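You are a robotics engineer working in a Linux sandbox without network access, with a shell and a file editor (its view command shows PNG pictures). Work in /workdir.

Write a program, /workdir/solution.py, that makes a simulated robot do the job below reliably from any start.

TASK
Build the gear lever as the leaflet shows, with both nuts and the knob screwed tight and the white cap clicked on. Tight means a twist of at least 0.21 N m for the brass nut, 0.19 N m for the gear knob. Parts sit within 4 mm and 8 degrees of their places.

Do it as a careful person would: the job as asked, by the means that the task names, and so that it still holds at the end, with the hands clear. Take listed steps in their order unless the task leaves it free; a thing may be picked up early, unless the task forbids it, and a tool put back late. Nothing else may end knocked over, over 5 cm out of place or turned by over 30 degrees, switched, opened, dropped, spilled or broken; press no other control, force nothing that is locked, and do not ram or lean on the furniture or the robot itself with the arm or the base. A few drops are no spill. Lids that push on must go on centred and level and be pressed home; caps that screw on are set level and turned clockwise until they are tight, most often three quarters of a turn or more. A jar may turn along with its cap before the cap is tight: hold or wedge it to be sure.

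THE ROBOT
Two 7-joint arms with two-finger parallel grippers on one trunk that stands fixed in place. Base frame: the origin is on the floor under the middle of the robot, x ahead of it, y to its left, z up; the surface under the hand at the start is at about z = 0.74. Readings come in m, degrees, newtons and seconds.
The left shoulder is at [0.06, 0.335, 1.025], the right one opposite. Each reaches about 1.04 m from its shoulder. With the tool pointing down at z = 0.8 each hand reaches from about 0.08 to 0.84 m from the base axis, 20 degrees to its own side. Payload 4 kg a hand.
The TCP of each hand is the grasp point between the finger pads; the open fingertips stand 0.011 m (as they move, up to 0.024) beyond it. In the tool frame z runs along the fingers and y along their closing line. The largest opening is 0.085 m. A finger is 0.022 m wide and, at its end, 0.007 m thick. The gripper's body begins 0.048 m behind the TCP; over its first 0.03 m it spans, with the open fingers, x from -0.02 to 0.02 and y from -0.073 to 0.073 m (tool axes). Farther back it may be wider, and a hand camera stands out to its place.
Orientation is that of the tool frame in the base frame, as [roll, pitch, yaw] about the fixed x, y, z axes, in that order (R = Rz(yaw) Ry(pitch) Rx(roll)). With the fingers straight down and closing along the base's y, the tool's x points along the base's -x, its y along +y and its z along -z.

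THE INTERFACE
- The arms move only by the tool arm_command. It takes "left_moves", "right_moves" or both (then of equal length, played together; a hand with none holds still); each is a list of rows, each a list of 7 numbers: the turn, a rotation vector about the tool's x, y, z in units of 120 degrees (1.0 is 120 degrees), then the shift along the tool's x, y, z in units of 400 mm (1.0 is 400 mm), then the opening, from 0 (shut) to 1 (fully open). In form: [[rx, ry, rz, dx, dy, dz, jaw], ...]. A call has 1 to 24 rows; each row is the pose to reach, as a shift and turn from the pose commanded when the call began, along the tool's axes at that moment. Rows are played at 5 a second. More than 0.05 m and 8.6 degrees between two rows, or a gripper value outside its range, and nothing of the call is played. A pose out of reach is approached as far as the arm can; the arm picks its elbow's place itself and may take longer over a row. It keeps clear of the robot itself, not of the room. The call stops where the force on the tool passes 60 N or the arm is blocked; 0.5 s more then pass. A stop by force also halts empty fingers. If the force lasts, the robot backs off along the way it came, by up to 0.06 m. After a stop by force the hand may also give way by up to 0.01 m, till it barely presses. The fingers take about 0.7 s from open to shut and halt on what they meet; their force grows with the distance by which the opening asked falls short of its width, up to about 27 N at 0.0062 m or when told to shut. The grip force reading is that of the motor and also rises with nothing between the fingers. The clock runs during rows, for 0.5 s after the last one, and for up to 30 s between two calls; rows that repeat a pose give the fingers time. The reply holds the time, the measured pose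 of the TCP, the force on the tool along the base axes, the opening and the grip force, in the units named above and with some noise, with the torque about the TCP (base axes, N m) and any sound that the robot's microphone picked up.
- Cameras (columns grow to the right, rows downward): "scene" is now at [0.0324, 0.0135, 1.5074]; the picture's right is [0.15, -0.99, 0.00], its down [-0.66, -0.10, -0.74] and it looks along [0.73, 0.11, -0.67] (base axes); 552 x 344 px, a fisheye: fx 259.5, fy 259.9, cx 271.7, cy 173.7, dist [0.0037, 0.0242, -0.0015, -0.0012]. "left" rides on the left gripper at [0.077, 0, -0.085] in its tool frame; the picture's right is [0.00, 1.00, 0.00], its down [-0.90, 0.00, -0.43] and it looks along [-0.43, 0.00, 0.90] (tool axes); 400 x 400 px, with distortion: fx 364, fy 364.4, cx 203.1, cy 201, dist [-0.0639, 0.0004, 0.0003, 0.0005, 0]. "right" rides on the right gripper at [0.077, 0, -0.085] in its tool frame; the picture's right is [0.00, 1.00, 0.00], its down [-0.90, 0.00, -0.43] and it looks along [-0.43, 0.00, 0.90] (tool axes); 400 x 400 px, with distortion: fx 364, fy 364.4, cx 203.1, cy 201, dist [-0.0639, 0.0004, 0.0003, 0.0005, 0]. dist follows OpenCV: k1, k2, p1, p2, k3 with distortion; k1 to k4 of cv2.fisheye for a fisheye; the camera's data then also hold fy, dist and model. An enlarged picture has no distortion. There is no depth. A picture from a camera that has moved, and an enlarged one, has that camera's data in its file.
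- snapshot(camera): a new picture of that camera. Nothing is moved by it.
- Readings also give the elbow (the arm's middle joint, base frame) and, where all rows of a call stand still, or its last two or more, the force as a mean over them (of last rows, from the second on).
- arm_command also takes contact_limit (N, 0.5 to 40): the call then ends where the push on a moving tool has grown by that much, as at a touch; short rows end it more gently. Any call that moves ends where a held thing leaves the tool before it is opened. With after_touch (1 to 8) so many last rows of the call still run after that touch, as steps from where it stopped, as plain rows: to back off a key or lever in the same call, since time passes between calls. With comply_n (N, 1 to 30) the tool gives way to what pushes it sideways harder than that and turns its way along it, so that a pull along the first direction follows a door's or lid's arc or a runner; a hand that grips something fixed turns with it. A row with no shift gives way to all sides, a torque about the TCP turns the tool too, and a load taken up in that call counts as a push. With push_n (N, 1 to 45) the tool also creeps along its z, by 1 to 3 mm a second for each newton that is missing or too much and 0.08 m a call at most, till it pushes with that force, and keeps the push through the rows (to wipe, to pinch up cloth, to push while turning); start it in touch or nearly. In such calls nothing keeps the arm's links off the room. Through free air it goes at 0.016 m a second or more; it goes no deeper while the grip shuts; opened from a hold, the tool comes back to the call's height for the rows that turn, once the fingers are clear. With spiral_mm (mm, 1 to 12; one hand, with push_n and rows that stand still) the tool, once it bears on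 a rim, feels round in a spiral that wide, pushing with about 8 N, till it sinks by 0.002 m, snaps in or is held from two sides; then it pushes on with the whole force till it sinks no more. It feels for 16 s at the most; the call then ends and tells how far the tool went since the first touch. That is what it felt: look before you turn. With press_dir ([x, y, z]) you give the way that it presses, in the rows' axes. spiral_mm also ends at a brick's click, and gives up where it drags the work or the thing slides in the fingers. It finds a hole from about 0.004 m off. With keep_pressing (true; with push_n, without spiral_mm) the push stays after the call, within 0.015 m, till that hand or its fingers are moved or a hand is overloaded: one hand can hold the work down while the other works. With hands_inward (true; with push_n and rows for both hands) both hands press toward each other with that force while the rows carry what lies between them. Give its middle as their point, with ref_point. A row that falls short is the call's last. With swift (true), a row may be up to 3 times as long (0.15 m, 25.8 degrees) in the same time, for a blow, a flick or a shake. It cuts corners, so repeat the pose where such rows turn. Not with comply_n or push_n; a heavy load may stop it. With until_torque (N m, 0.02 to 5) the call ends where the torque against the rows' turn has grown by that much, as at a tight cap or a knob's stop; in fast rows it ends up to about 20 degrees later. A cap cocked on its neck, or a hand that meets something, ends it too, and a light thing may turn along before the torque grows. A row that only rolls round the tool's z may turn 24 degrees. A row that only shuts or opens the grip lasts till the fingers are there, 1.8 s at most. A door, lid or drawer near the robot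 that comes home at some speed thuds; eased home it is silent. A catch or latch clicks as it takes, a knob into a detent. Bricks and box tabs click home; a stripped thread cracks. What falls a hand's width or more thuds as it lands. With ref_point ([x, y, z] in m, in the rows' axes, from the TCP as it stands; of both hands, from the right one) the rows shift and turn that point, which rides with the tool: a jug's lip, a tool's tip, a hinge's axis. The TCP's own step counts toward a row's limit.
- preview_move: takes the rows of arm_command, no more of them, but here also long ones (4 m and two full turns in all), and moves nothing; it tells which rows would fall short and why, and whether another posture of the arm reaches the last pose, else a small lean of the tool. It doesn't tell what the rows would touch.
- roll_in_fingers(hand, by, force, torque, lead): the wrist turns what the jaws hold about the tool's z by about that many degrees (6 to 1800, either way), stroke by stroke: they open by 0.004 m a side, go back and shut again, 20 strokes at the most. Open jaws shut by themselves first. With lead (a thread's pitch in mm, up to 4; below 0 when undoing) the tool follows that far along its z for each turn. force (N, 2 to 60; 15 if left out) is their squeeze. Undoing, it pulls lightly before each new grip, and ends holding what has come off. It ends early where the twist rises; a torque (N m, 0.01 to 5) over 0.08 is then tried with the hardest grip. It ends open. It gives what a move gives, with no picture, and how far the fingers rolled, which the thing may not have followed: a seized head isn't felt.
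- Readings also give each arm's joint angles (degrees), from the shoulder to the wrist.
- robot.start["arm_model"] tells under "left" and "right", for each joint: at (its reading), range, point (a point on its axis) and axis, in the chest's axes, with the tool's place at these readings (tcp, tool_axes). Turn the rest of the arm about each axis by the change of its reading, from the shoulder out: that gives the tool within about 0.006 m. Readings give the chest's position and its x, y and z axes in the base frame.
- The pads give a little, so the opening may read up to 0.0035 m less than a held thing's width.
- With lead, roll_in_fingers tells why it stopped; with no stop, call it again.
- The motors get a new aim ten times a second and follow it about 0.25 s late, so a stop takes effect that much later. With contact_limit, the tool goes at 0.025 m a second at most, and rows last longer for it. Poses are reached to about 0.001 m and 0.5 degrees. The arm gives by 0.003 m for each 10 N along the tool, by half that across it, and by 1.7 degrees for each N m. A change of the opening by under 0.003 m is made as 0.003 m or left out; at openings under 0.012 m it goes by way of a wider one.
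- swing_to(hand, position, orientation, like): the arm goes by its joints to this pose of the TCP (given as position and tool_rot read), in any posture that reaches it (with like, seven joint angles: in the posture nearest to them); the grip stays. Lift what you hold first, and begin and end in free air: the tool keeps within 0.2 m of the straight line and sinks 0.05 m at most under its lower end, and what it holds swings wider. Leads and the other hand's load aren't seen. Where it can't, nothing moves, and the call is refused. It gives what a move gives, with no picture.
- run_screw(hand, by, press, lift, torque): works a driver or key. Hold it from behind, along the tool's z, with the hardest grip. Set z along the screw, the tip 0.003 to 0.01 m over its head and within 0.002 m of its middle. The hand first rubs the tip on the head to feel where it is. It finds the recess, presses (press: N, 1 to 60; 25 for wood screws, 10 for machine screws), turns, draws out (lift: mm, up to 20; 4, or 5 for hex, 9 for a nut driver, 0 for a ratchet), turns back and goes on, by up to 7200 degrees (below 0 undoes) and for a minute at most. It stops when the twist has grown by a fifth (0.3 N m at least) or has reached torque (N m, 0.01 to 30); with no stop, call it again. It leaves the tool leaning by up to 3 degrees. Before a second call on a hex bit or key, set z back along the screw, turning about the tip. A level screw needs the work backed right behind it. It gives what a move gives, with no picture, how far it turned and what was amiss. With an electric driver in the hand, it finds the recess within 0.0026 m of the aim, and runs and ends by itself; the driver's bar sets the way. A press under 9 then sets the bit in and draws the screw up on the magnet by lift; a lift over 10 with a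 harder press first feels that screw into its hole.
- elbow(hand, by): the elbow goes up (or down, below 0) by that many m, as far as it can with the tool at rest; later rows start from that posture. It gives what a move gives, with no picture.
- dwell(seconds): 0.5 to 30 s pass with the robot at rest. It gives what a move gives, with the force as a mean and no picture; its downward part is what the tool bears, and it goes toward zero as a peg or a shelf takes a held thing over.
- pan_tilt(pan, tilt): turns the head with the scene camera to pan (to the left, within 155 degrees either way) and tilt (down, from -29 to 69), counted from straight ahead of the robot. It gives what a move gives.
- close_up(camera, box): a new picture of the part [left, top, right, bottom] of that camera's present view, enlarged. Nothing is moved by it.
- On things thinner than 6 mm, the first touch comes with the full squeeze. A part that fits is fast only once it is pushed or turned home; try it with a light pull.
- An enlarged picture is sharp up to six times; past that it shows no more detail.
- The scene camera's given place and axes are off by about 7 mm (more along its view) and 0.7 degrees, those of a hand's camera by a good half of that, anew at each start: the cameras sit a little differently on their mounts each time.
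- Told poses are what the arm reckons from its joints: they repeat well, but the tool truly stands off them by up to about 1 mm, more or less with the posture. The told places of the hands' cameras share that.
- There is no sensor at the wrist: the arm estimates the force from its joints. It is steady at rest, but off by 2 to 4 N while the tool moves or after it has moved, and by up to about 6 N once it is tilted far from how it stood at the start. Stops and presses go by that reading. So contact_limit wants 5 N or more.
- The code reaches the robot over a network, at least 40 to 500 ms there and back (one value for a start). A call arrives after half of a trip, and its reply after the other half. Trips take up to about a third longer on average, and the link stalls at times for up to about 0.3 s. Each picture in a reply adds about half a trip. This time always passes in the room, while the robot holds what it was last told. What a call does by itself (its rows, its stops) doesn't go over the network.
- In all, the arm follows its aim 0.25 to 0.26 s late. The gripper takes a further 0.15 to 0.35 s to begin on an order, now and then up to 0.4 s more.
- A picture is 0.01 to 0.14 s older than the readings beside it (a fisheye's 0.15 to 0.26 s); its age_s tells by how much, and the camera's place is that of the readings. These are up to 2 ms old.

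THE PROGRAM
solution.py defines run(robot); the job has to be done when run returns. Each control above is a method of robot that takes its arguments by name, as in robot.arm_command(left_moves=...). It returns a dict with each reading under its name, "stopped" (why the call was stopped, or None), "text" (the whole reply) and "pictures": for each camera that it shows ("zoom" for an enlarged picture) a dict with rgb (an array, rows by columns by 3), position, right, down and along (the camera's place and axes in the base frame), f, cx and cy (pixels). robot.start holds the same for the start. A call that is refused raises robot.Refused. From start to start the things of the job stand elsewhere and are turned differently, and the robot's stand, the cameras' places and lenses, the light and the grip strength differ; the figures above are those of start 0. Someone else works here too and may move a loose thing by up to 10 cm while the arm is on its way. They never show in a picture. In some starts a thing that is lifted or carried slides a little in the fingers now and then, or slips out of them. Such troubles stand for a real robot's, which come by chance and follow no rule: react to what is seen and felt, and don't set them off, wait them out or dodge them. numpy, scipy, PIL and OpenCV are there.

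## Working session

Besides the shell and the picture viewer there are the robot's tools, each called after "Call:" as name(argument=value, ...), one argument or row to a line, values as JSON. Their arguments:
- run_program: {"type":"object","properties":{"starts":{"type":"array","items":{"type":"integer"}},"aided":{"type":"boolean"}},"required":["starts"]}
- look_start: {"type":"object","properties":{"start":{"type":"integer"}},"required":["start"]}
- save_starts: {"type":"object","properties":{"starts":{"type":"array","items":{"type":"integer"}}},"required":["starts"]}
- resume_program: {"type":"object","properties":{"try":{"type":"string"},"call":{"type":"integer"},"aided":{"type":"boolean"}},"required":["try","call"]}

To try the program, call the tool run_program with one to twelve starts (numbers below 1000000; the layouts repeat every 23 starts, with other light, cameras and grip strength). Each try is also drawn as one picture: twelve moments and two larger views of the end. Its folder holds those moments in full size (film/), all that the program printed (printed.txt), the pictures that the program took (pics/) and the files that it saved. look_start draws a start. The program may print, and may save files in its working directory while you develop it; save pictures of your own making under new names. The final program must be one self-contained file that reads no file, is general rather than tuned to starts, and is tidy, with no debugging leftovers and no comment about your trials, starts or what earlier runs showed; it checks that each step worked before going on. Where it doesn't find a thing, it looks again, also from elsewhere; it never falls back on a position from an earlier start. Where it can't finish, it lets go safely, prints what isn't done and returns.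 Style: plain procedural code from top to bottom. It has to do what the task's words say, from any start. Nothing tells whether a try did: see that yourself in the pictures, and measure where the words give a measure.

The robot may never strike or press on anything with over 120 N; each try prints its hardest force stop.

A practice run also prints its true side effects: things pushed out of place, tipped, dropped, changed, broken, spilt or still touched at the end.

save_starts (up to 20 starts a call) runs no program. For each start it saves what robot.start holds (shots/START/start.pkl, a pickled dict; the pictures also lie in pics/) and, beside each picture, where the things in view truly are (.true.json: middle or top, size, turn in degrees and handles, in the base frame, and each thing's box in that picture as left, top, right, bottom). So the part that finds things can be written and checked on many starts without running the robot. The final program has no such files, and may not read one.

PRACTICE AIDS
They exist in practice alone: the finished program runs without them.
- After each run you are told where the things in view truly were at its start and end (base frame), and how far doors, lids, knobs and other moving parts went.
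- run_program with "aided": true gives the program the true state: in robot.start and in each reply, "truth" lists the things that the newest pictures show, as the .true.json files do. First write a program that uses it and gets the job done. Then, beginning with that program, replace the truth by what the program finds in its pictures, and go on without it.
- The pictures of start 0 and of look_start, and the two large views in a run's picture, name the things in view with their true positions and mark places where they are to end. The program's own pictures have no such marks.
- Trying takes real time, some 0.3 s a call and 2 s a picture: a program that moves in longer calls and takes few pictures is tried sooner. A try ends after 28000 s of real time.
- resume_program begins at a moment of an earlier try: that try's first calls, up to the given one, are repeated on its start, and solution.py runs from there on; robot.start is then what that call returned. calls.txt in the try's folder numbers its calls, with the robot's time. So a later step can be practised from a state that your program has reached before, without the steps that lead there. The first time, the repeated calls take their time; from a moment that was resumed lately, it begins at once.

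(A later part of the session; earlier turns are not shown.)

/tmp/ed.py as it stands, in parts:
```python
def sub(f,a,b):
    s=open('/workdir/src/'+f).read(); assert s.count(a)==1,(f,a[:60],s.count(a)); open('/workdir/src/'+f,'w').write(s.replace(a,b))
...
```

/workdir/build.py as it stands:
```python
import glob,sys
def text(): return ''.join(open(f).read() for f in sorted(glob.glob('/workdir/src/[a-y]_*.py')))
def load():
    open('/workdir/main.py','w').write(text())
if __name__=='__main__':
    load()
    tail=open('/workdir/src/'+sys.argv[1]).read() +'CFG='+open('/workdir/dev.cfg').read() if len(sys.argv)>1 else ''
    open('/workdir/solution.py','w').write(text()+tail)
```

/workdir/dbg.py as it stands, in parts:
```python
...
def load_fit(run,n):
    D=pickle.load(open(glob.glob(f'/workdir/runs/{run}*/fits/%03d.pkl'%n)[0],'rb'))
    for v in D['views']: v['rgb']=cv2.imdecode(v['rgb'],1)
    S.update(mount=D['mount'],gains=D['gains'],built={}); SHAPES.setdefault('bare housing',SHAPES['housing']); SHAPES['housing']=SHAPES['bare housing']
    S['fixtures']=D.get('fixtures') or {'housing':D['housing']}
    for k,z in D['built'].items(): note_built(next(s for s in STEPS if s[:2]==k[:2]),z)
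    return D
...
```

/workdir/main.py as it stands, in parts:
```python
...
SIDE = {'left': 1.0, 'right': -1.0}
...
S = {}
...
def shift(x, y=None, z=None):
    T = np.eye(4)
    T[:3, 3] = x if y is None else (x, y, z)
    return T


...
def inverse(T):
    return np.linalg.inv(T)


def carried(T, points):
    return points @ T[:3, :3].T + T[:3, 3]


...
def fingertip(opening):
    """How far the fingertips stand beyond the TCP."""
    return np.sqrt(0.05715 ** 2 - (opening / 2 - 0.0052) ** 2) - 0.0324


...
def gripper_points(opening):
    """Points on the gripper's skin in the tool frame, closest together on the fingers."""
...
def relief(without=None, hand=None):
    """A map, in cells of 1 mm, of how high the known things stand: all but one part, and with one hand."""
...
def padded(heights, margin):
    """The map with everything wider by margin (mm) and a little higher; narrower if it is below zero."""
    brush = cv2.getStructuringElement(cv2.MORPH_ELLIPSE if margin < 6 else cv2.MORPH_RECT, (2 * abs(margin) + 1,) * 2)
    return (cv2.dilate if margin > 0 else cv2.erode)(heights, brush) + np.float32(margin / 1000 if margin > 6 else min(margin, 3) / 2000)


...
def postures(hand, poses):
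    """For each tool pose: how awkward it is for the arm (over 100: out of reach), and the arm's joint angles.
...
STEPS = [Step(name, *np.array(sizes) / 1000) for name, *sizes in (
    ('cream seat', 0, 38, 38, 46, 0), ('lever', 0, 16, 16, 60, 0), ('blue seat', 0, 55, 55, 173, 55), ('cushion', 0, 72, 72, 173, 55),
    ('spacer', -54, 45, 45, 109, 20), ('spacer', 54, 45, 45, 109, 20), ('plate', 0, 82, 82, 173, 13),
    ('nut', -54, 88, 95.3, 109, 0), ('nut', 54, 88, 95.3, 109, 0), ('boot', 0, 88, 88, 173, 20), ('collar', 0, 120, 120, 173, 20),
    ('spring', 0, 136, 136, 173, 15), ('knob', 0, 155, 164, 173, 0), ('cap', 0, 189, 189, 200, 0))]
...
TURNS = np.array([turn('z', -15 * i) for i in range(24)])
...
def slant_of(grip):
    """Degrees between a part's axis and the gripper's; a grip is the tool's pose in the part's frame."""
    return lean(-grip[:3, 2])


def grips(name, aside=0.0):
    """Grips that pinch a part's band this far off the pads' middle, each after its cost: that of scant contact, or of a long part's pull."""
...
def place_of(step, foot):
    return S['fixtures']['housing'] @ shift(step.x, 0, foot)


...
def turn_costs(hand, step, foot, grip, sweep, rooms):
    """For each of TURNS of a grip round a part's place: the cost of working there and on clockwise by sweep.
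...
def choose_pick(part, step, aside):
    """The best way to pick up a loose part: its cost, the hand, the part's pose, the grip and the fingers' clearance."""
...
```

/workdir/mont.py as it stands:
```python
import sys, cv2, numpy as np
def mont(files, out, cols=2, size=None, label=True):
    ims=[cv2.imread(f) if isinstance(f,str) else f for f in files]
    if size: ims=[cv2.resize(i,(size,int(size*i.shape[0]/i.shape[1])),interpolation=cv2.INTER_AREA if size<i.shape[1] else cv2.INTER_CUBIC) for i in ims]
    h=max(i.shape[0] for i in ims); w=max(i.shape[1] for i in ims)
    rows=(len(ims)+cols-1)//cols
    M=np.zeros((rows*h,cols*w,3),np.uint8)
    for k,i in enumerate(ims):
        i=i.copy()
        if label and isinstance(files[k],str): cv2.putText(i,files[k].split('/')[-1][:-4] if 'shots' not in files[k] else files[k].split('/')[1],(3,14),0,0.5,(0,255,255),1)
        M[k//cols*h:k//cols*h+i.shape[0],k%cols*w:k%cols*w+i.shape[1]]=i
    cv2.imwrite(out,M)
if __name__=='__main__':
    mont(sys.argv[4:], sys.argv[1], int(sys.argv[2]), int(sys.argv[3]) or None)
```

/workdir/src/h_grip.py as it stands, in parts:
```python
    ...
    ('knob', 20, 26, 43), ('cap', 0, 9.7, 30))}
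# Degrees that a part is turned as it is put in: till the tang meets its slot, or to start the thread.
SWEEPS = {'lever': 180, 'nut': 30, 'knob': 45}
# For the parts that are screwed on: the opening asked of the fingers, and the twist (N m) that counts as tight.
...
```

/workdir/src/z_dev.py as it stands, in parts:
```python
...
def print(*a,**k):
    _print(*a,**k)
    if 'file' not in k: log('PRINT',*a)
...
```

```bash
cd /workdir && cat dbg.py && nproc && cat > /tmp/lv.py <<'E'
import sys; sys.path.insert(0,'/workdir')
from dbg import *
run=sys.argv[1]
St=pickle.load(open('runs/'+run+'/state1.pkl','rb'))
S.update(fixtures=St['fixtures'],parts=[p for p in St['parts'] if p[0]!='lever'],now={},opening={'left':0.085,'right':0.085},held={},built={})
step=STEPS[1]; H=relief(); rooms=padded(H,3),padded(H,8)
print(S['fixtures']['housing'][:3,3])
for hand in SIDE:
  for c,g in grips('lever'):
    if slant_of(g)<35:
        poses=place_of(step,step.put_on)@TURNS@g; raised=shift(0,0,step.clear-step.put_on)@poses
        a=np.maximum(postures(hand,poses)[0],postures(hand,raised)[0])
        print(hand,'c%.1f'%c,'slant %.0f'%(slant_of(g)*np.sign(g[0,2]+1e-9)),'z %.0f'%(g[2,3]*1000),'%.1f'%turn_costs(hand,step,step.put_on,g,180,rooms).min(),' '.join('%.0f'%x if x<100 else 'X' for x in a))
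E
python3 /tmp/lv.py 027_start13 | head -70
```

```text
import build; build.load()
import pickle,time,glob,sys
from main import *
import main
SHAPES.update(make_shapes())
from mont import mont
NAMES={'lever housing':'housing','gear lever':'lever','cream ball seat':'cream seat','blue ball seat':'blue seat','rubber cushion':'cushion','cover plate':'plate','cover spacer':'spacer','lever boot':'boot','reverse collar':'collar','collar spring':'spring','brass nut':'nut','gear knob':'knob','gate cap':'cap','first yellow parts board':'first board','second yellow parts board':'second board','wash basket':'tray','folded work t-shirt':'shirts','gear lever leaflet':'leaflet'}
def draw(view,solids,pose,img=None,sc=1,col=(0,255,0),others=()):
    if img is None: img=cv2.resize(view['rgb'][:,:,::-1],None,fx=sc,fy=sc,interpolation=cv2.INTER_CUBIC).copy()
    pts,_,rim=seen_contours(view,solids,pose,1,others)
    for (u,v),r in zip((project(view,pts)+0.5)*sc-0.5,rim):
        cv2.circle(img,(int(round(u)),int(round(v))),0 if sc<2 else 1,col if r else (255,0,255),-1)
    return img
def crop(view,P,size,out=200):
    u=project(view,np.array(P)); d=carried(inverse(camera(view)),np.array(P))[2]; k=out/(view['f']*size/d)
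    M=np.array([[k,0,out/2-k*u[0]],[0,k,out/2-k*u[1]]])
    v={kk:vv for kk,vv in view.items() if kk in('hand','told','grippers','distance')}
    v.update(rgb=cv2.warpAffine(view['rgb'],M,(out,out),flags=cv2.INTER_CUBIC),f=view['f']*k,centre=k*view['centre']+M[:,2]); return v
def load_fit(run,n):
    D=pickle.load(open(glob.glob(f'/workdir/runs/{run}*/fits/%03d.pkl'%n)[0],'rb'))
    for v in D['views']: v['rgb']=cv2.imdecode(v['rgb'],1)
    S.update(mount=D['mount'],gains=D['gains'],built={}); SHAPES.setdefault('bare housing',SHAPES['housing']); SHAPES['housing']=SHAPES['bare housing']
    S['fixtures']=D.get('fixtures') or {'housing':D['housing']}
    for k,z in D['built'].items(): note_built(next(s for s in STEPS if s[:2]==k[:2]),z)
    return D
def tile(imgs,cols,size,out='/tmp/s.png'):
    imgs=[cv2.resize(i,(size,size),interpolation=cv2.INTER_AREA if i.shape[0]>size else cv2.INTER_CUBIC) for i in imgs]; imgs+=[imgs[0]*0]*(-len(imgs)%cols)
    cv2.imwrite(out,np.vstack([np.hstack(imgs[i:i+cols]) for i in range(0,len(imgs),cols)]))
def label(img,t): cv2.putText(img,t,(4,14),0,0.45,(0,0,0),3); cv2.putText(img,t,(4,14),0,0.45,(0,255,255),1); return img
2
[ 0.69273405 -0.05618819  0.73983565]
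left c5.7 slant -30 z 93 118.0 X X X X X X X X X X X X 1 0 0 0 1 X 0 0 0 3 X X
left c5.2 slant -30 z 91 118.0 X X X X X X X X X X X X 1 0 0 0 1 X 0 0 0 3 X X
left c4.6 slant -30 z 89 118.0 X X X X X X X X X X X X 1 0 0 0 1 X 0 0 0 3 X X
left c4.1 slant -30 z 87 117.4 X X X X X X X X X X X X 1 0 0 0 1 X 0 0 0 3 X X
left c3.8 slant -30 z 86 118.0 X X X X X X X X X X X X 1 0 0 0 1 X 0 0 0 3 X X
left c5.7 slant 30 z 93 118.0 1 0 0 0 1 1 0 0 0 3 X X X X X X X X X X X X X X
left c5.2 slant 30 z 91 118.0 1 0 0 0 1 1 0 0 0 3 X X X X X X X X X X X X X X
left c4.6 slant 30 z 89 118.0 1 0 0 0 1 1 0 0 0 3 X X X X X X X X X X X X X X
left c4.1 slant 30 z 87 115.8 1 0 0 0 1 1 0 0 0 3 X X X X X X X X X X X X X X
left c3.8 slant 30 z 86 118.0 1 0 0 0 1 1 0 0 0 3 X X X X X X X X X X X X X X
left c6.2 slant -30 z 104 118.0 X X X X X X X X X X X X 1 0 0 0 1 X 0 0 0 3 X X
left c5.2 slant -30 z 102 118.0 X X X X X X X X X X X X 1 0 0 0 1 X 0 0 0 3 X X
left c4.8 slant -30 z 101 118.0 X X X X X X X X X X X X 1 0 0 0 1 X 0 0 0 3 X X
left c4.3 slant -30 z 99 118.0 X X X X X X X X X X X X 1 0 0 0 1 X 0 0 0 3 X X
left c3.8 slant -30 z 97 118.0 X X X X X X X X X X X X 1 0 0 0 1 X 0 0 0 3 X X
left c6.2 slant 30 z 104 118.0 1 0 0 0 0 0 0 0 0 3 X X X X X X X X X X X X X X
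left c5.2 slant 30 z 102 118.0 1 0 0 0 0 0 0 0 0 3 X X X X X X X X X X X X X X
left c4.8 slant 30 z 101 118.0 1 0 0 0 0 0 0 0 0 3 X X X X X X X X X X X X X X
left c4.3 slant 30 z 99 116.1 1 0 0 0 0 0 0 0 0 3 X X X X X X X X X X X X X X
left c3.8 slant 30 z 97 118.0 1 0 0 0 0 0 0 0 0 3 X X X X X X X X X X X X X X
left c5.7 slant -30 z 115 118.0 X X X X X X X X X X X X 1 0 0 0 1 X 0 0 0 3 X X
left c5.2 slant -30 z 114 118.0 X X X X X X X X X X X X 1 0 0 0 1 X 0 0 0 3 X X
left c4.6 slant -30 z 112 118.0 X X X X X X X X X X X X 1 0 0 0 1 X 0 0 0 3 X X
left c4.1 slant -30 z 110 118.0 X X X X X X X X X X X X 1 0 0 0 1 X 0 0 0 3 X X
left c3.8 slant -30 z 109 118.0 X X X X X X X X X X X X 1 0 0 0 1 X 0 0 0 3 X X
left c5.7 slant 30 z 115 118.0 1 0 0 0 0 0 0 0 0 3 X X X X X X X X X X X X X X
left c5.2 slant 30 z 114 118.0 1 0 0 0 0 0 0 0 0 3 X X X X X X X X X X X X X X
left c4.6 slant 30 z 112 115.7 1 0 0 0 0 0 0 0 0 3 X X X X X X X X X X X X X X
left c4.1 slant 30 z 110 117.5 1 0 0 0 0 0 0 0 0 3 X X X X X X X X X X X X X X
left c3.8 slant 30 z 109 116.7 1 0 0 0 0 0 0 0 0 3 X X X X X X X X X X X X X X
left c3.0 slant -8 z 130 114.5 X X X X X X X X X X X X X X X X X X X X X X X X
left c2.9 slant -8 z 128 112.7 X X X X X X X X X X X X X X X X X X X X X X X X
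left c3.0 slant 8 z 130 111.7 X X X X X X X X X X X X X X X X X X X X X X X X
left c2.9 slant 8 z 128 110.5 X X X X X X X X X X X X X X X X X X X X X X X X
left c6.1 slant -30 z 127 118.0 X X X X X X X X X X X X 2 0 0 0 1 X 0 0 0 4 X X
left c5.2 slant -30 z 125 118.0 X X X X X X X X X X X X 2 0 0 0 1 X 0 0 0 4 X X
left c4.6 slant -30 z 123 118.0 X X X X X X X X X X X X 2 0 0 0 1 X 0 0 0 4 X X
left c4.3 slant -30 z 122 117.8 X X X X X X X X X X X X 2 0 0 0 1 X 0 0 0 4 X X
left c3.8 slant -30 z 120 118.0 X X X X X X X X X X X X 2 0 0 0 1 X 0 0 0 4 X X
left c3.3 slant -30 z 117 116.0 X X X X X X X X X X X X 2 0 0 0 1 X 0 0 0 4 X X
left c3.1 slant -15 z 130 113.5 X X X X X X X X X X X X X 3 1 1 X X 1 2 X X X X
left c2.9 slant -15 z 128 117.0 X X X X X X X X X X X X X 3 1 1 X X 1 2 X X X X
left c2.7 slant -15 z 126 117.0 X X X X X X X X X X X X X 3 1 1 X X 1 2 X X X X
left c3.0 slant 0 z 130 108.5 X X X X X X X X X X X X X X X X X X X X X X X X
left c2.9 slant 0 z 128 108.6 X X X X X X X X X X X X X X X X X X X X X X X X
left c3.1 slant 15 z 130 113.0 X 3 1 0 0 0 1 2 X X X X X X X X X X X X X X X X
left c2.9 slant 15 z 128 113.0 X 3 1 0 0 0 1 2 X X X X X X X X X X X X X X X X
left c2.7 slant 15 z 126 113.0 X 3 1 0 0 0 1 2 X X X X X X X X X X X X X X X X
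left c6.1 slant 30 z 127 116.9 2 0 0 0 0 0 0 0 0 4 X X X X X X X X X X X X X X
left c5.2 slant 30 z 125 115.8 2 0 0 0 0 0 0 0 0 4 X X X X X X X X X X X X X X
left c4.6 slant 30 z 123 118.0 2 0 0 0 0 0 0 0 0 4 X X X X X X X X X X X X X X
left c4.3 slant 30 z 122 118.0 2 0 0 0 0 0 0 0 0 4 X X X X X X X X X X X X X X
left c3.8 slant 30 z 120 118.0 2 0 0 0 0 0 0 0 0 4 X X X X X X X X X X X X X X
left c3.3 slant 30 z 117 118.0 2 0 0 0 0 0 0 0 0 4 X X X X X X X X X X X X X X
left c4.8 slant -8 z 142 114.5 X X X X X X X X X X X X X X X X X X X X X X X X
left c4.2 slant -8 z 140 114.5 X X X X X X X X X X X X X X X X X X X X X X X X
left c4.0 slant -8 z 138 114.5 X X X X X X X X X X X X X X X X X X X X X X X X
left c3.6 slant -8 z 136 114.5 X X X X X X X X X X X X X X X X X X X X X X X X
left c3.4 slant -8 z 134 114.5 X X X X X X X X X X X X X X X X X X X X X X X X
left c3.1 slant -8 z 131 114.5 X X X X X X X X X X X X X X X X X X X X X X X X
left c4.8 slant 8 z 142 112.0 X X X X X X X X X X X X X X X X X X X X X X X X
left c4.2 slant 8 z 140 112.0 X X X X X X X X X X X X X X X X X X X X X X X X
left c4.0 slant 8 z 138 112.0 X X X X X X X X X X X X X X X X X X X X X X X X
left c3.6 slant 8 z 136 111.9 X X X X X X X X X X X X X X X X X X X X X X X X
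left c3.4 slant 8 z 134 111.9 X X X X X X X X X X X X X X X X X X X X X X X X
left c3.1 slant 8 z 131 111.8 X X X X X X X X X X X X X X X X X X X X X X X X
left c6.2 slant -30 z 138 118.0 X X X X X X X X X X X X 2 0 0 0 1 X 0 0 0 X X X
left c5.2 slant -30 z 137 118.0 X X X X X X X X X X X X 2 0 0 0 1 X 0 0 0 X X X
left c4.8 slant -30 z 135 118.0 X X X X X X X X X X X X 2 0 0 0 1 X 0 0 0 X X XTraceback (most recent call last):
  File "/tmp/lv.py", line 13, in <module>
    print(hand,'c%.1f'%c,'slant %.0f'%(slant_of(g)*np.sign(g[0,2]+1e-9)),'z %.0f'%(g[2,3]*1000),'%.1f'%turn_costs(hand,step,step.put_on,g,180,rooms).min(),' '.join('%.0f'%x if x<100 else 'X' for x in a))
    ~~~~~^^^^^^^^^^^^^^^^^^^^^^^^^^^^^^^^^^^^^^^^^^^^^^^^^^^^^^^^^^^^^^^^^^^^^^^^^^^^^^^^^^^^^^^^^^^^^^^^^^^^^^^^^^^^^^^^^^^^^^^^^^^^^^^^^^^^^^^^^^^^^^^^^^^^^^^^^^^^^^^^^^^^^^^^^^^^^^^^^^^^^^^^^^^^^^^^^^
BrokenPipeError: [Errno 32] Broken pipe
```

```bash
cd /workdir && cat show.py && python3 show.py 027_start16 136,137,147 && cat src/b_shapes.py | sed -n 1,202p
```

```text
from dbg import *
run=sys.argv[1]; I=[]
for n in sys.argv[2].split(','):
    D=load_fit(run,int(n))
    for v in D['views']:
        im=v['rgb'][:,:,::-1].copy() if 'raw' in sys.argv else draw(v,SHAPES[D['name']],D['found'][0])
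        I.append(label(im,'%s %s %s %.2f'%(n,D['who'],D['name'],D['found'][1])))
tile(I,min(4,len(I)),int(sys.argv[3]) if len(sys.argv)>3 else 300)


# ---------------------------------------------------------------- shapes

def distance_table(polygon):
    """A lookup table of the signed distance to a polygon, negative inside."""
    low, high = polygon.min(0) - 0.003, polygon.max(0) + 0.003
    cell = max(0.0002, (high - low).max() / 400)
    mask = np.zeros(np.ceil((high - low) / cell).astype(int)[::-1] + 1, np.uint8)
    cv2.fillPoly(mask, [np.round((polygon - low) / cell * 16).astype(np.int32)], 1, shift=4)
    table = cv2.distanceTransform(1 - mask, cv2.DIST_L2, 5) - cv2.distanceTransform(mask, cv2.DIST_L2, 5) + mask
    return low, cell, table * np.float32(cell)


def counterclockwise(points):
    x, y = points.T
    return points if x @ np.roll(y, -1) > y @ np.roll(x, -1) else points[::-1]


def along_edge(a, b, spacing):
    n = max(1, round(np.linalg.norm(b - a) / spacing))
    return a + (b - a) * ((np.arange(n) + 0.5) / n)[:, None]


def grid(low, high, pitch, z=TABLE):
    x, y = np.meshgrid(np.arange(low[0], high[0], pitch), np.arange(low[1], high[1], pitch))
    return np.c_[x.ravel(), y.ravel(), np.full(x.size, z)]


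def spokes(radius, spacing):
    angle = np.linspace(0, 2 * np.pi, max(10, int(2 * np.pi * radius / spacing)), endpoint=False)
    return np.c_[np.cos(angle), np.sin(angle), 0 * angle]


def lathe(profile, x=0, y=0):
    """A solid of revolution from its closed outline of (radius, height).

    A solid lists its edge points, each with its direction and the normals of its two faces,
    points on its skin, and a distance table."""
    outline = counterclockwise(np.array(profile, float) / 1000)
    run = unit(np.roll(outline, -1, 0) - outline)
    normal = np.c_[run[:, 1], -run[:, 0]]
    edges, flanks, skin = [], [], []
    for i, (r, z) in enumerate(outline):
        following = outline[(i + 1) % len(outline)]
        if r > 0:
            out = spokes(r, 0.0012)
            faces = [out * normal[k, 0] + UP * normal[k, 1] for k in (i - 1, i)]
            edges.append(np.stack([out * r + UP * z, np.cross(UP, out)] + faces, 1))
        if normal[i, 0] > 1e-3:
            flanks += [[*point, *normal[i]] for point in along_edge(outline[i], following, 0.0012)]
        if normal[i, 0] > -1e-3:
            skin += [spokes(a, 0.004) * a + UP * b for a, b in along_edge(outline[i], following, 0.004)]
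    return {'at': np.array([x, y, 0]) / 1000, 'edges': np.concatenate(edges), 'flanks': np.array(flanks),
            'skin': np.concatenate(skin), 'table': distance_table(np.where(outline[:, :1] > 0, outline, outline - [0.003, 0]))}


def prism(corners, foot, top, spacing=1.2):
    """An upright solid from its ground plan and two heights."""
    outline = counterclockwise(np.array(corners, float) / 1000)
    low, high = (np.c_[outline, np.full(len(outline), z / 1000)] for z in (foot, top))
    normal = np.cross(unit(np.roll(low, -1, 0) - low), UP)
    edges = []
    for i in range(len(low)):
        for a, b, face in ((high[i - 1], high[i], UP), (low[i - 1], low[i], -UP), (low[i], high[i], normal[i])):
            edges += [[point, unit(b - a), face, normal[i - 1]] for point in along_edge(a, b, spacing / 1000)]
    solid = {'at': np.zeros(3), 'span': (foot / 1000, top / 1000), 'edges': np.array(edges), 'table': distance_table(outline)}
    face = grid(outline.min(0), outline.max(0), 0.004, top / 1000)
    return solid | {'skin': np.r_[solid['edges'][::2, 0], face[depth([solid], face) <= 0]]}


def box(length, width, foot, top, x=0, y=0, spacing=1.2):
    return prism([(x + a * length / 2, y + b * width / 2) for a, b in ((-1, -1), (1, -1), (1, 1), (-1, 1))], foot, top, spacing)


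def peg(radius, foot, top, x, y):
    return lathe([(0, foot), (radius, foot), (radius, top), (0, top)], x, y)


def arc(x, y, radius, first, last):
    return [(x + radius * np.cos(a), y + radius * np.sin(a)) for a in np.radians(np.linspace(first, last, 9))]


def doubled(half):
    """A whole outline from its half, by a half turn."""
    return np.r_[half, -np.array(half)]


def make_shapes():
    """The solids of every thing, with its foot at the origin as it stands when built in."""
    seat = [(9, 0), (19, 0), (20, 1), (20, 16), (19, 17), (16.3, 17), (15.2, 15.8), (14.2, 11.7), (12.2, 8), (9, 4.8)]
    ball = [(15 * np.sin(a), 39.5 - 15 * np.cos(a)) for a in np.radians(np.linspace(20, 157, 13))]
    shaft = lathe([(0, 25.4)] + ball + [(5.8, 138), (5, 138.5), (5, 151.2), (4.2, 152), (0, 152)])
    blade = prism([(-5, 0), (5, 0), (7, 2), (7, 28), (-7, 28), (-7, 2)], -3, 3, 0.6)
    tang = box(14, 6, 0, 26) | {'edges': blade['edges'][..., [0, 2, 1]]}
    stud = [(0, 16), (10.9, 16), (10.9, 44.2), (10.1, 45), (3.95, 45), (3.95, 103.2), (3.15, 104), (0, 104)]
    flange = doubled(arc(54, 0, 15, -66, 66) + [(22.3, 29.6)] + arc(0, 42, 10, 38, 142) + [(-22.3, 29.6)])
    board = box(240, 230, 0, 10, spacing=3)
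    return {
        'housing': [box(180, 120, 0, 12, spacing=3), prism(flange, 12, 16, 2), box(51.8, 51.8, 16, 38),
                    lathe([(20.3, 38), (24.35, 38), (24.35, 41), (21.5, 41), (20.3, 40)]), box(14.6, 6.6, 37.9, 38.01),
                    lathe(stud, -54), lathe(stud, 54), peg(4.6, 16, 19.8, 0, -42), peg(4.6, 16, 19.8, 0, 42)],
        'first board': [board, box(25, 17, 10, 30, -80, 74), box(7, 51, 10, 18, 6.5, 68), box(7, 51, 10, 18, 70.5, 68)]
                       + [peg(r, 10, 22, x, y) for r, x, y in ((3, -25, -3.5), (3, 65, -3.5), (4.5, -75, -70), (5.5, 0, -70), (5.5, 75, -70))],
        'second board': [board] + [peg(r, 10, 22, x, y) for r, x, y in ((4, -40, 77), (11.5, -75, 4), (4.5, 5, -1),
                                                                        (5.3, 75, -75), (3, -80, -75), (3, -10, -75))],
        'tray': [box(310, 390, 0, 40, spacing=4), lathe([(0, 40), (115, 40), (40, 150), (0, 150)])],
        'shirts': [box(286, 350, 0, 30, spacing=6)],
        'leaflet': [box(420, 300, -3, 0, y=150, spacing=4), box(420, 300, -100, -3, y=150, spacing=9)],
        'cream seat': [lathe(seat)],
        'lever': [shaft, tang],
        'blue seat': [lathe([(r, 17 - z) for r, z in seat])],
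        'cushion': [lathe([(8, 0), (18, 0), (19, 1), (19, 8), (18, 9), (8, 9), (6.5, 7.5), (6.5, 1.5)])],
        'spacer': [lathe([(5.3, 0), (7.4, 0), (8, 0.6), (8, 36.4), (7.4, 37), (5.3, 37), (4.5, 36.2), (4.5, 0.8)])],
        'plate': [prism(doubled(arc(54, 0, 12, -75, 75) + arc(0, 0, 26, 75, 105)), 0, 6),
                  lathe([(9, 6), (15, 6), (15, 17), (9, 17)]), peg(4.7, 5.9, 6.01, -54, 0), peg(4.7, 5.9, 6.01, 54, 0)],
        'nut': [lathe([(5, 0), (9, 0), (9, 4), (13.3, 4), (14, 4.7), (14, 14.3), (13.3, 15), (5, 15), (4.3, 14.3), (4.3, 0.7)])],
        'boot': [lathe([(15.5, 0), (23, 0), (24, 1), (24, 9), (18.5, 12.4), (21.3, 16), (14.8, 20), (17.2, 23.5), (10.5, 27),
                        (11, 28), (11, 31), (10, 32), (6.8, 32), (6.8, 20), (15.5, 11)])],
        'collar': [lathe([(6.5, 0), (10, 0), (10, 12), (16.4, 12), (17, 12.6), (17, 15.4), (16.4, 16), (6.5, 16)])],
        'spring': [lathe([(7.25, 0), (7.75, 0), (8.3, 0.55), (8.3, 17.3), (7.75, 17.8), (7.25, 17.8), (6.7, 17.3), (6.7, 0.55)])],
        'knob': [lathe([(5.3, 0), (12, 0), (13, 1), (14.5, 6), (19.3, 14), (21.5, 20), (21.5, 26), (20, 30), (17.3, 33.5),
                        (15.5, 34), (6, 34), (6, 39), (5, 40), (0, 40), (0, 15), (5.3, 15)])],
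        'cap': [lathe([(7.3, 0), (15, 0), (15, 9.7), (13.7, 11), (0, 11), (0, 6.5), (6.2, 6.5), (6.2, 1.1)])]}


def skin_of(solids):
    return np.concatenate([solid['skin'] + solid['at'] for solid in solids])


def middle_of(name):
    """The middle of a part's height on its axis."""
    return UP * max(solid['edges'][:, 0, 2].max() for solid in SHAPES[name]) / 2


def centre(name, pose):
    return carried(pose, middle_of(name))


def flipped(name, pose):
    return pose @ shift(2 * middle_of(name)) @ turn('x', 180)


def depth(solids, points):
    """The signed distance of points from a set of solids, negative inside."""
    result = np.full(points.shape[:-1], np.inf)
    for solid in solids:
        low, cell, table = solid['table']
        x, y, z = np.moveaxis(points - solid['at'], -1, 0)
        a, b = (x, y) if 'span' in solid else (np.hypot(x, y), z)
        a, b = (a - low[0]) / cell, (b - low[1]) / cell
        column, row = np.clip(a, 0, table.shape[1] - 1), np.clip(b, 0, table.shape[0] - 1)
        d = table[(row + 0.5).astype(int), (column + 0.5).astype(int)] + cell * np.maximum(abs(a - column), abs(b - row))
        if 'span' in solid:
            d = np.maximum(d, np.maximum(solid['span'][0] - z, z - solid['span'][1]))
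        result = np.minimum(result, d)
    return result


def contours(solids, eye, thin=1, others=()):
    """The edges that eye sees: points, their directions, and which of them lie on an outline."""
    found = []
    for solid in solids:
        e = eye - solid['at']
        point, run, face, next_face = np.moveaxis(solid['edges'][::thin], 1, 0)
        first, second = ((e - point) * face).sum(1) > 0, ((e - point) * next_face).sum(1) > 0
        keep = (first != second) | (first & second & ((face * next_face).sum(1) < 0.78))
        found.append((point[keep] + solid['at'], run[keep], (first != second)[keep]))
        if 'flanks' in solid:
            r, z, nr, nz = solid['flanks'][::thin].T
            cosine = (nr * r - nz * (e[2] - z)) / (nr * max(np.hypot(e[0], e[1]), 1e-9))
            r, z, nr, nz, cosine = (v[np.abs(cosine) < 1, None] for v in (r, z, nr, nz, cosine))
            for way in (-1, 1):
                angle = np.arctan2(e[1], e[0]) + way * np.arccos(cosine)
                out = np.c_[np.cos(angle), np.sin(angle), 0 * angle]
                found.append((solid['at'] + out * r + UP * z, UP * nr - out * nz, np.ones(len(r), bool)))
    points, runs, rims = (np.concatenate(column) for column in zip(*found))
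    sight = unit(eye - points)
    steps = np.cumsum(np.minimum(0.0006 * 1.2 ** np.arange(32), 0.006))[::thin, None]
    clear = depth([*solids, *others], points[:, None] + sight[:, None] * steps).min(1) > -0.0002
    clear &= np.abs((sight * runs).sum(1)) < 0.95
    return points[clear], runs[clear], rims[clear]


def fingertip(opening):
    """How far the fingertips stand beyond the TCP."""
    return np.sqrt(0.05715 ** 2 - (opening / 2 - 0.0052) ** 2) - 0.0324


def gripper_boxes(opening):
    """Middles and half sizes of boxes round the gripper's +y half in the tool frame, the finger's three first."""
    y, tip = opening * 500, fingertip(opening) * 1000
    spans = np.array([[(-11, 11), (y, y + 7.5), (tip - 37.5, tip)],
                      [(-7.5, 7.5), (y, y + 13.5), (tip - 45, tip - 6)],
                      [(-13.5, 13.5), (y, y + 31), (tip - 55, tip - 39)],
                      [(-19.5, 19.5), (max(y / 2, 7), 63 + y / 3.5), (-95, tip - 52)],
                      [(-20, 20), (-40, 40), (-100, -48)],
                      [(-62, 38), (-38, 38), (-130, -80)],
                      [(30, 97), (-16, 16), (-120, -84)],
                      [(-45, 82), (-45, 45), (-175, -130)],
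                      [(-48, 48), (-48, 48), (-340, -175)]]) / 1000
    return spans.mean(2), (spans[..., 1] - spans[..., 0]) / 2
```

View /tmp/s.png

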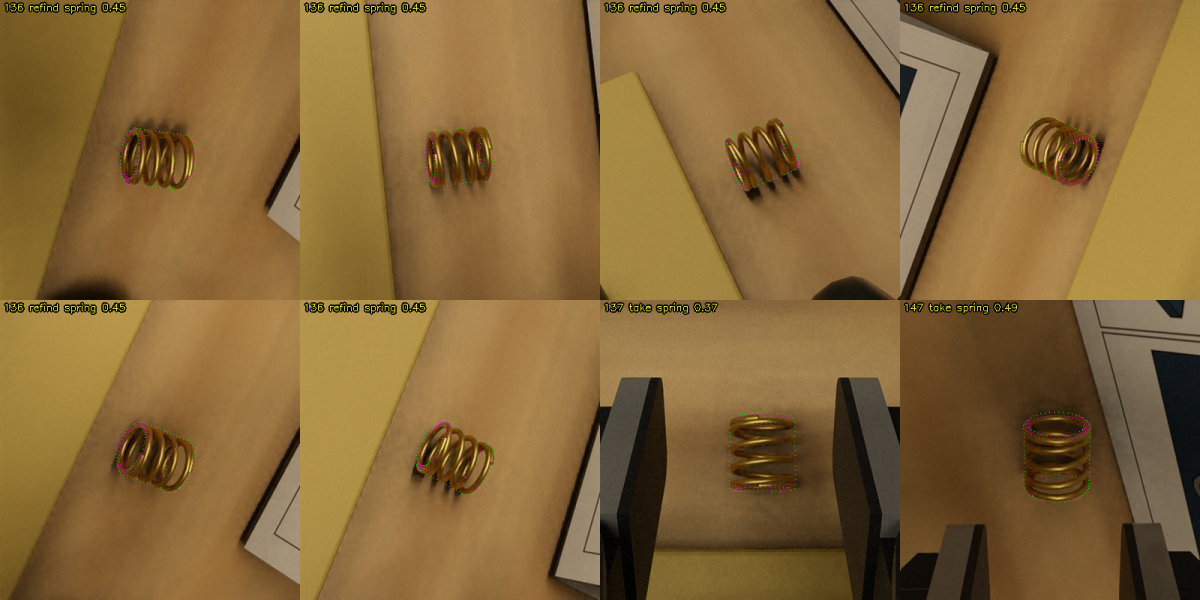

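```bash
cd /workdir && cat > /tmp/sp.py <<'E'
import sys; sys.path.insert(0,'/workdir')
from dbg import *
run='027_start16'
D=load_fit(run,136); St=pickle.load(open('runs/'+run+'/state11.pkl','rb'))
S.update(fixtures=St['fixtures'],parts=[p for p in St['parts'] if p[0]!='spring'],now={},opening={'left':0.085,'right':0.085},held={},failed=[])
part=('spring',D['found'][0]); S['parts'].append(part)
for aside in (0,-0.006,0.006):
    c,h,pose,g,cl=choose_pick(part,STEPS[11],aside)
    print(c,h,cl,slant_of(g)); ends=carried(inverse(g),np.array([[0,0,0],[0,0,0.018]])); print((ends-[0,0,fingertip(0.017)])*1000, (pose@g)[:3].round(3), carried(pose@g,gripper_points(0.017))[:,2].min())
print([ (round(c,1),round(slant_of(g)),(carried(inverse(g),np.array([[0,0,0.009]]))[0]*1000-[0,0,fingertip(0.017)*1000]).round(1)) for c,g in grips('spring') if 40<slant_of(g)<50])
E
python3 /tmp/sp.py; sed -n 745,752p runs/027_start16/calls.txt | cut -c1-250; grep -h "take .* spring" runs/02[4-7]*/log.txt | grep slant | awk '{print $7,$9,$11}' | sort | uniq -c
```

```text
20.475541906032543 left 0.007 45.00000000000001
[[ 6.36396103e+00 -7.79360451e-16  8.36396103e+00]
 [-6.36396103e+00  7.79360451e-16 -4.36396103e+00]] [[ 0.731 -0.002  0.682  0.728]
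 [-0.002 -1.    -0.002 -0.186]
 [ 0.682  0.    -0.731  0.768]] 0.7428163288527008
32.84306904908183 right 0.009 75.0
[[-2.69333244e+00 -2.85265724e-16 -3.67062859e+00]
 [ 1.46933324e+01  2.85265724e-16 -8.32937141e+00]] [[-0.974  0.002  0.225  0.748]
 [ 0.002  1.    -0.001 -0.186]
 [-0.225  0.    -0.974  0.768]] 0.7418839611934243
23.276277534695435 left 0.007 29.999999999999993
[[-1.50000000e+00 -9.54517715e-16  9.79422863e+00]
 [-1.05000000e+01  9.54517715e-16 -5.79422863e+00]] [[ 0.53  -0.002  0.848  0.727]
 [-0.001 -1.    -0.002 -0.186]
 [ 0.848  0.    -0.53   0.768]] 0.7456746284136984
[(np.float64(3.1), 45, array([-0.,  0.,  2.])), (np.float64(2.0), 45, array([ 0.,  0., -0.])), (np.float64(1.5), 45, array([ 0.,  0., -2.])), (np.float64(1.2), 45, array([ 0.,  0., -4.])), (np.float64(1.0), 45, array([ 0., -0., -6.])), (np.float64(0.8), 45, array([ 0., -0., -9.])), (np.float64(3.1), 45, array([0., 0., 2.])), (np.float64(2.0), 45, array([ 0.,  0., -0.])), (np.float64(1.5), 45, array([ 0.,  0., -2.])), (np.float64(1.2), 45, array([-0.,  0., -4.])), (np.float64(1.0), 45, array([-0., -0., -6.])), (np.float64(0.8), 45, array([ 0., -0., -9.]))]
745 1282.7 s arm_command
746 1283.7 s arm_command
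747 1284.7 s arm_command
748 1286.7 s arm_command
749 1288.0 s arm_command
750 1289.4 s arm_command
751 1290.8 s arm_command
752 1296.4 s arm_command
     12 0 0 3.0
      1 0 30 0.0
      1 45 43 10.4
      2 7 7 3.1
      4 8 29 11.0
      1 8 29 9.0
      1 90 15 9.0
```

```bash
cd /workdir && grep -n "KEYED =\|TWO_WAY =" src/*.py && cat /tmp/ed.py && cat > /tmp/e1.py <<'E'
exec(open('/tmp/ed.py').read())
sub('h_grip.py' if False else 'g_look.py', "# Degrees that a part is turned as it is put in: till the tang meets its slot, or to start the thread.\nSWEEPS = {'lever': 180, 'nut': 30, 'knob': 45}", "x") if False else None
E
grep -n "SWEEPS = " src/*.py; grep -n "def grips\|def onward_costs\|def pick_up" src/*.py
```

```text
src/d_search.py:14:KEYED = ('lever', 'plate')
src/d_search.py:15:TWO_WAY = ('cushion', 'spacer', 'spring')
def sub(f,a,b):
    s=open('/workdir/src/'+f).read(); assert s.count(a)==1,(f,a[:60],s.count(a)); open('/workdir/src/'+f,'w').write(s.replace(a,b))
def swap(f,start,end,new):
    s=open('/workdir/src/'+f).read(); i=s.index(start); j=s.index(end,i) if end else len(s); open('/workdir/src/'+f,'w').write(s[:i]+new+s[j:])
src/h_grip.py:19:SWEEPS = {'lever': 180, 'nut': 30, 'knob': 45}
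src/h_grip.py:35:def grips(name, aside=0.0):
src/h_grip.py:89:def onward_costs(hand, step, rooms, aside=0.0):
src/h_grip.py:214:def pick_up(part, step):
```

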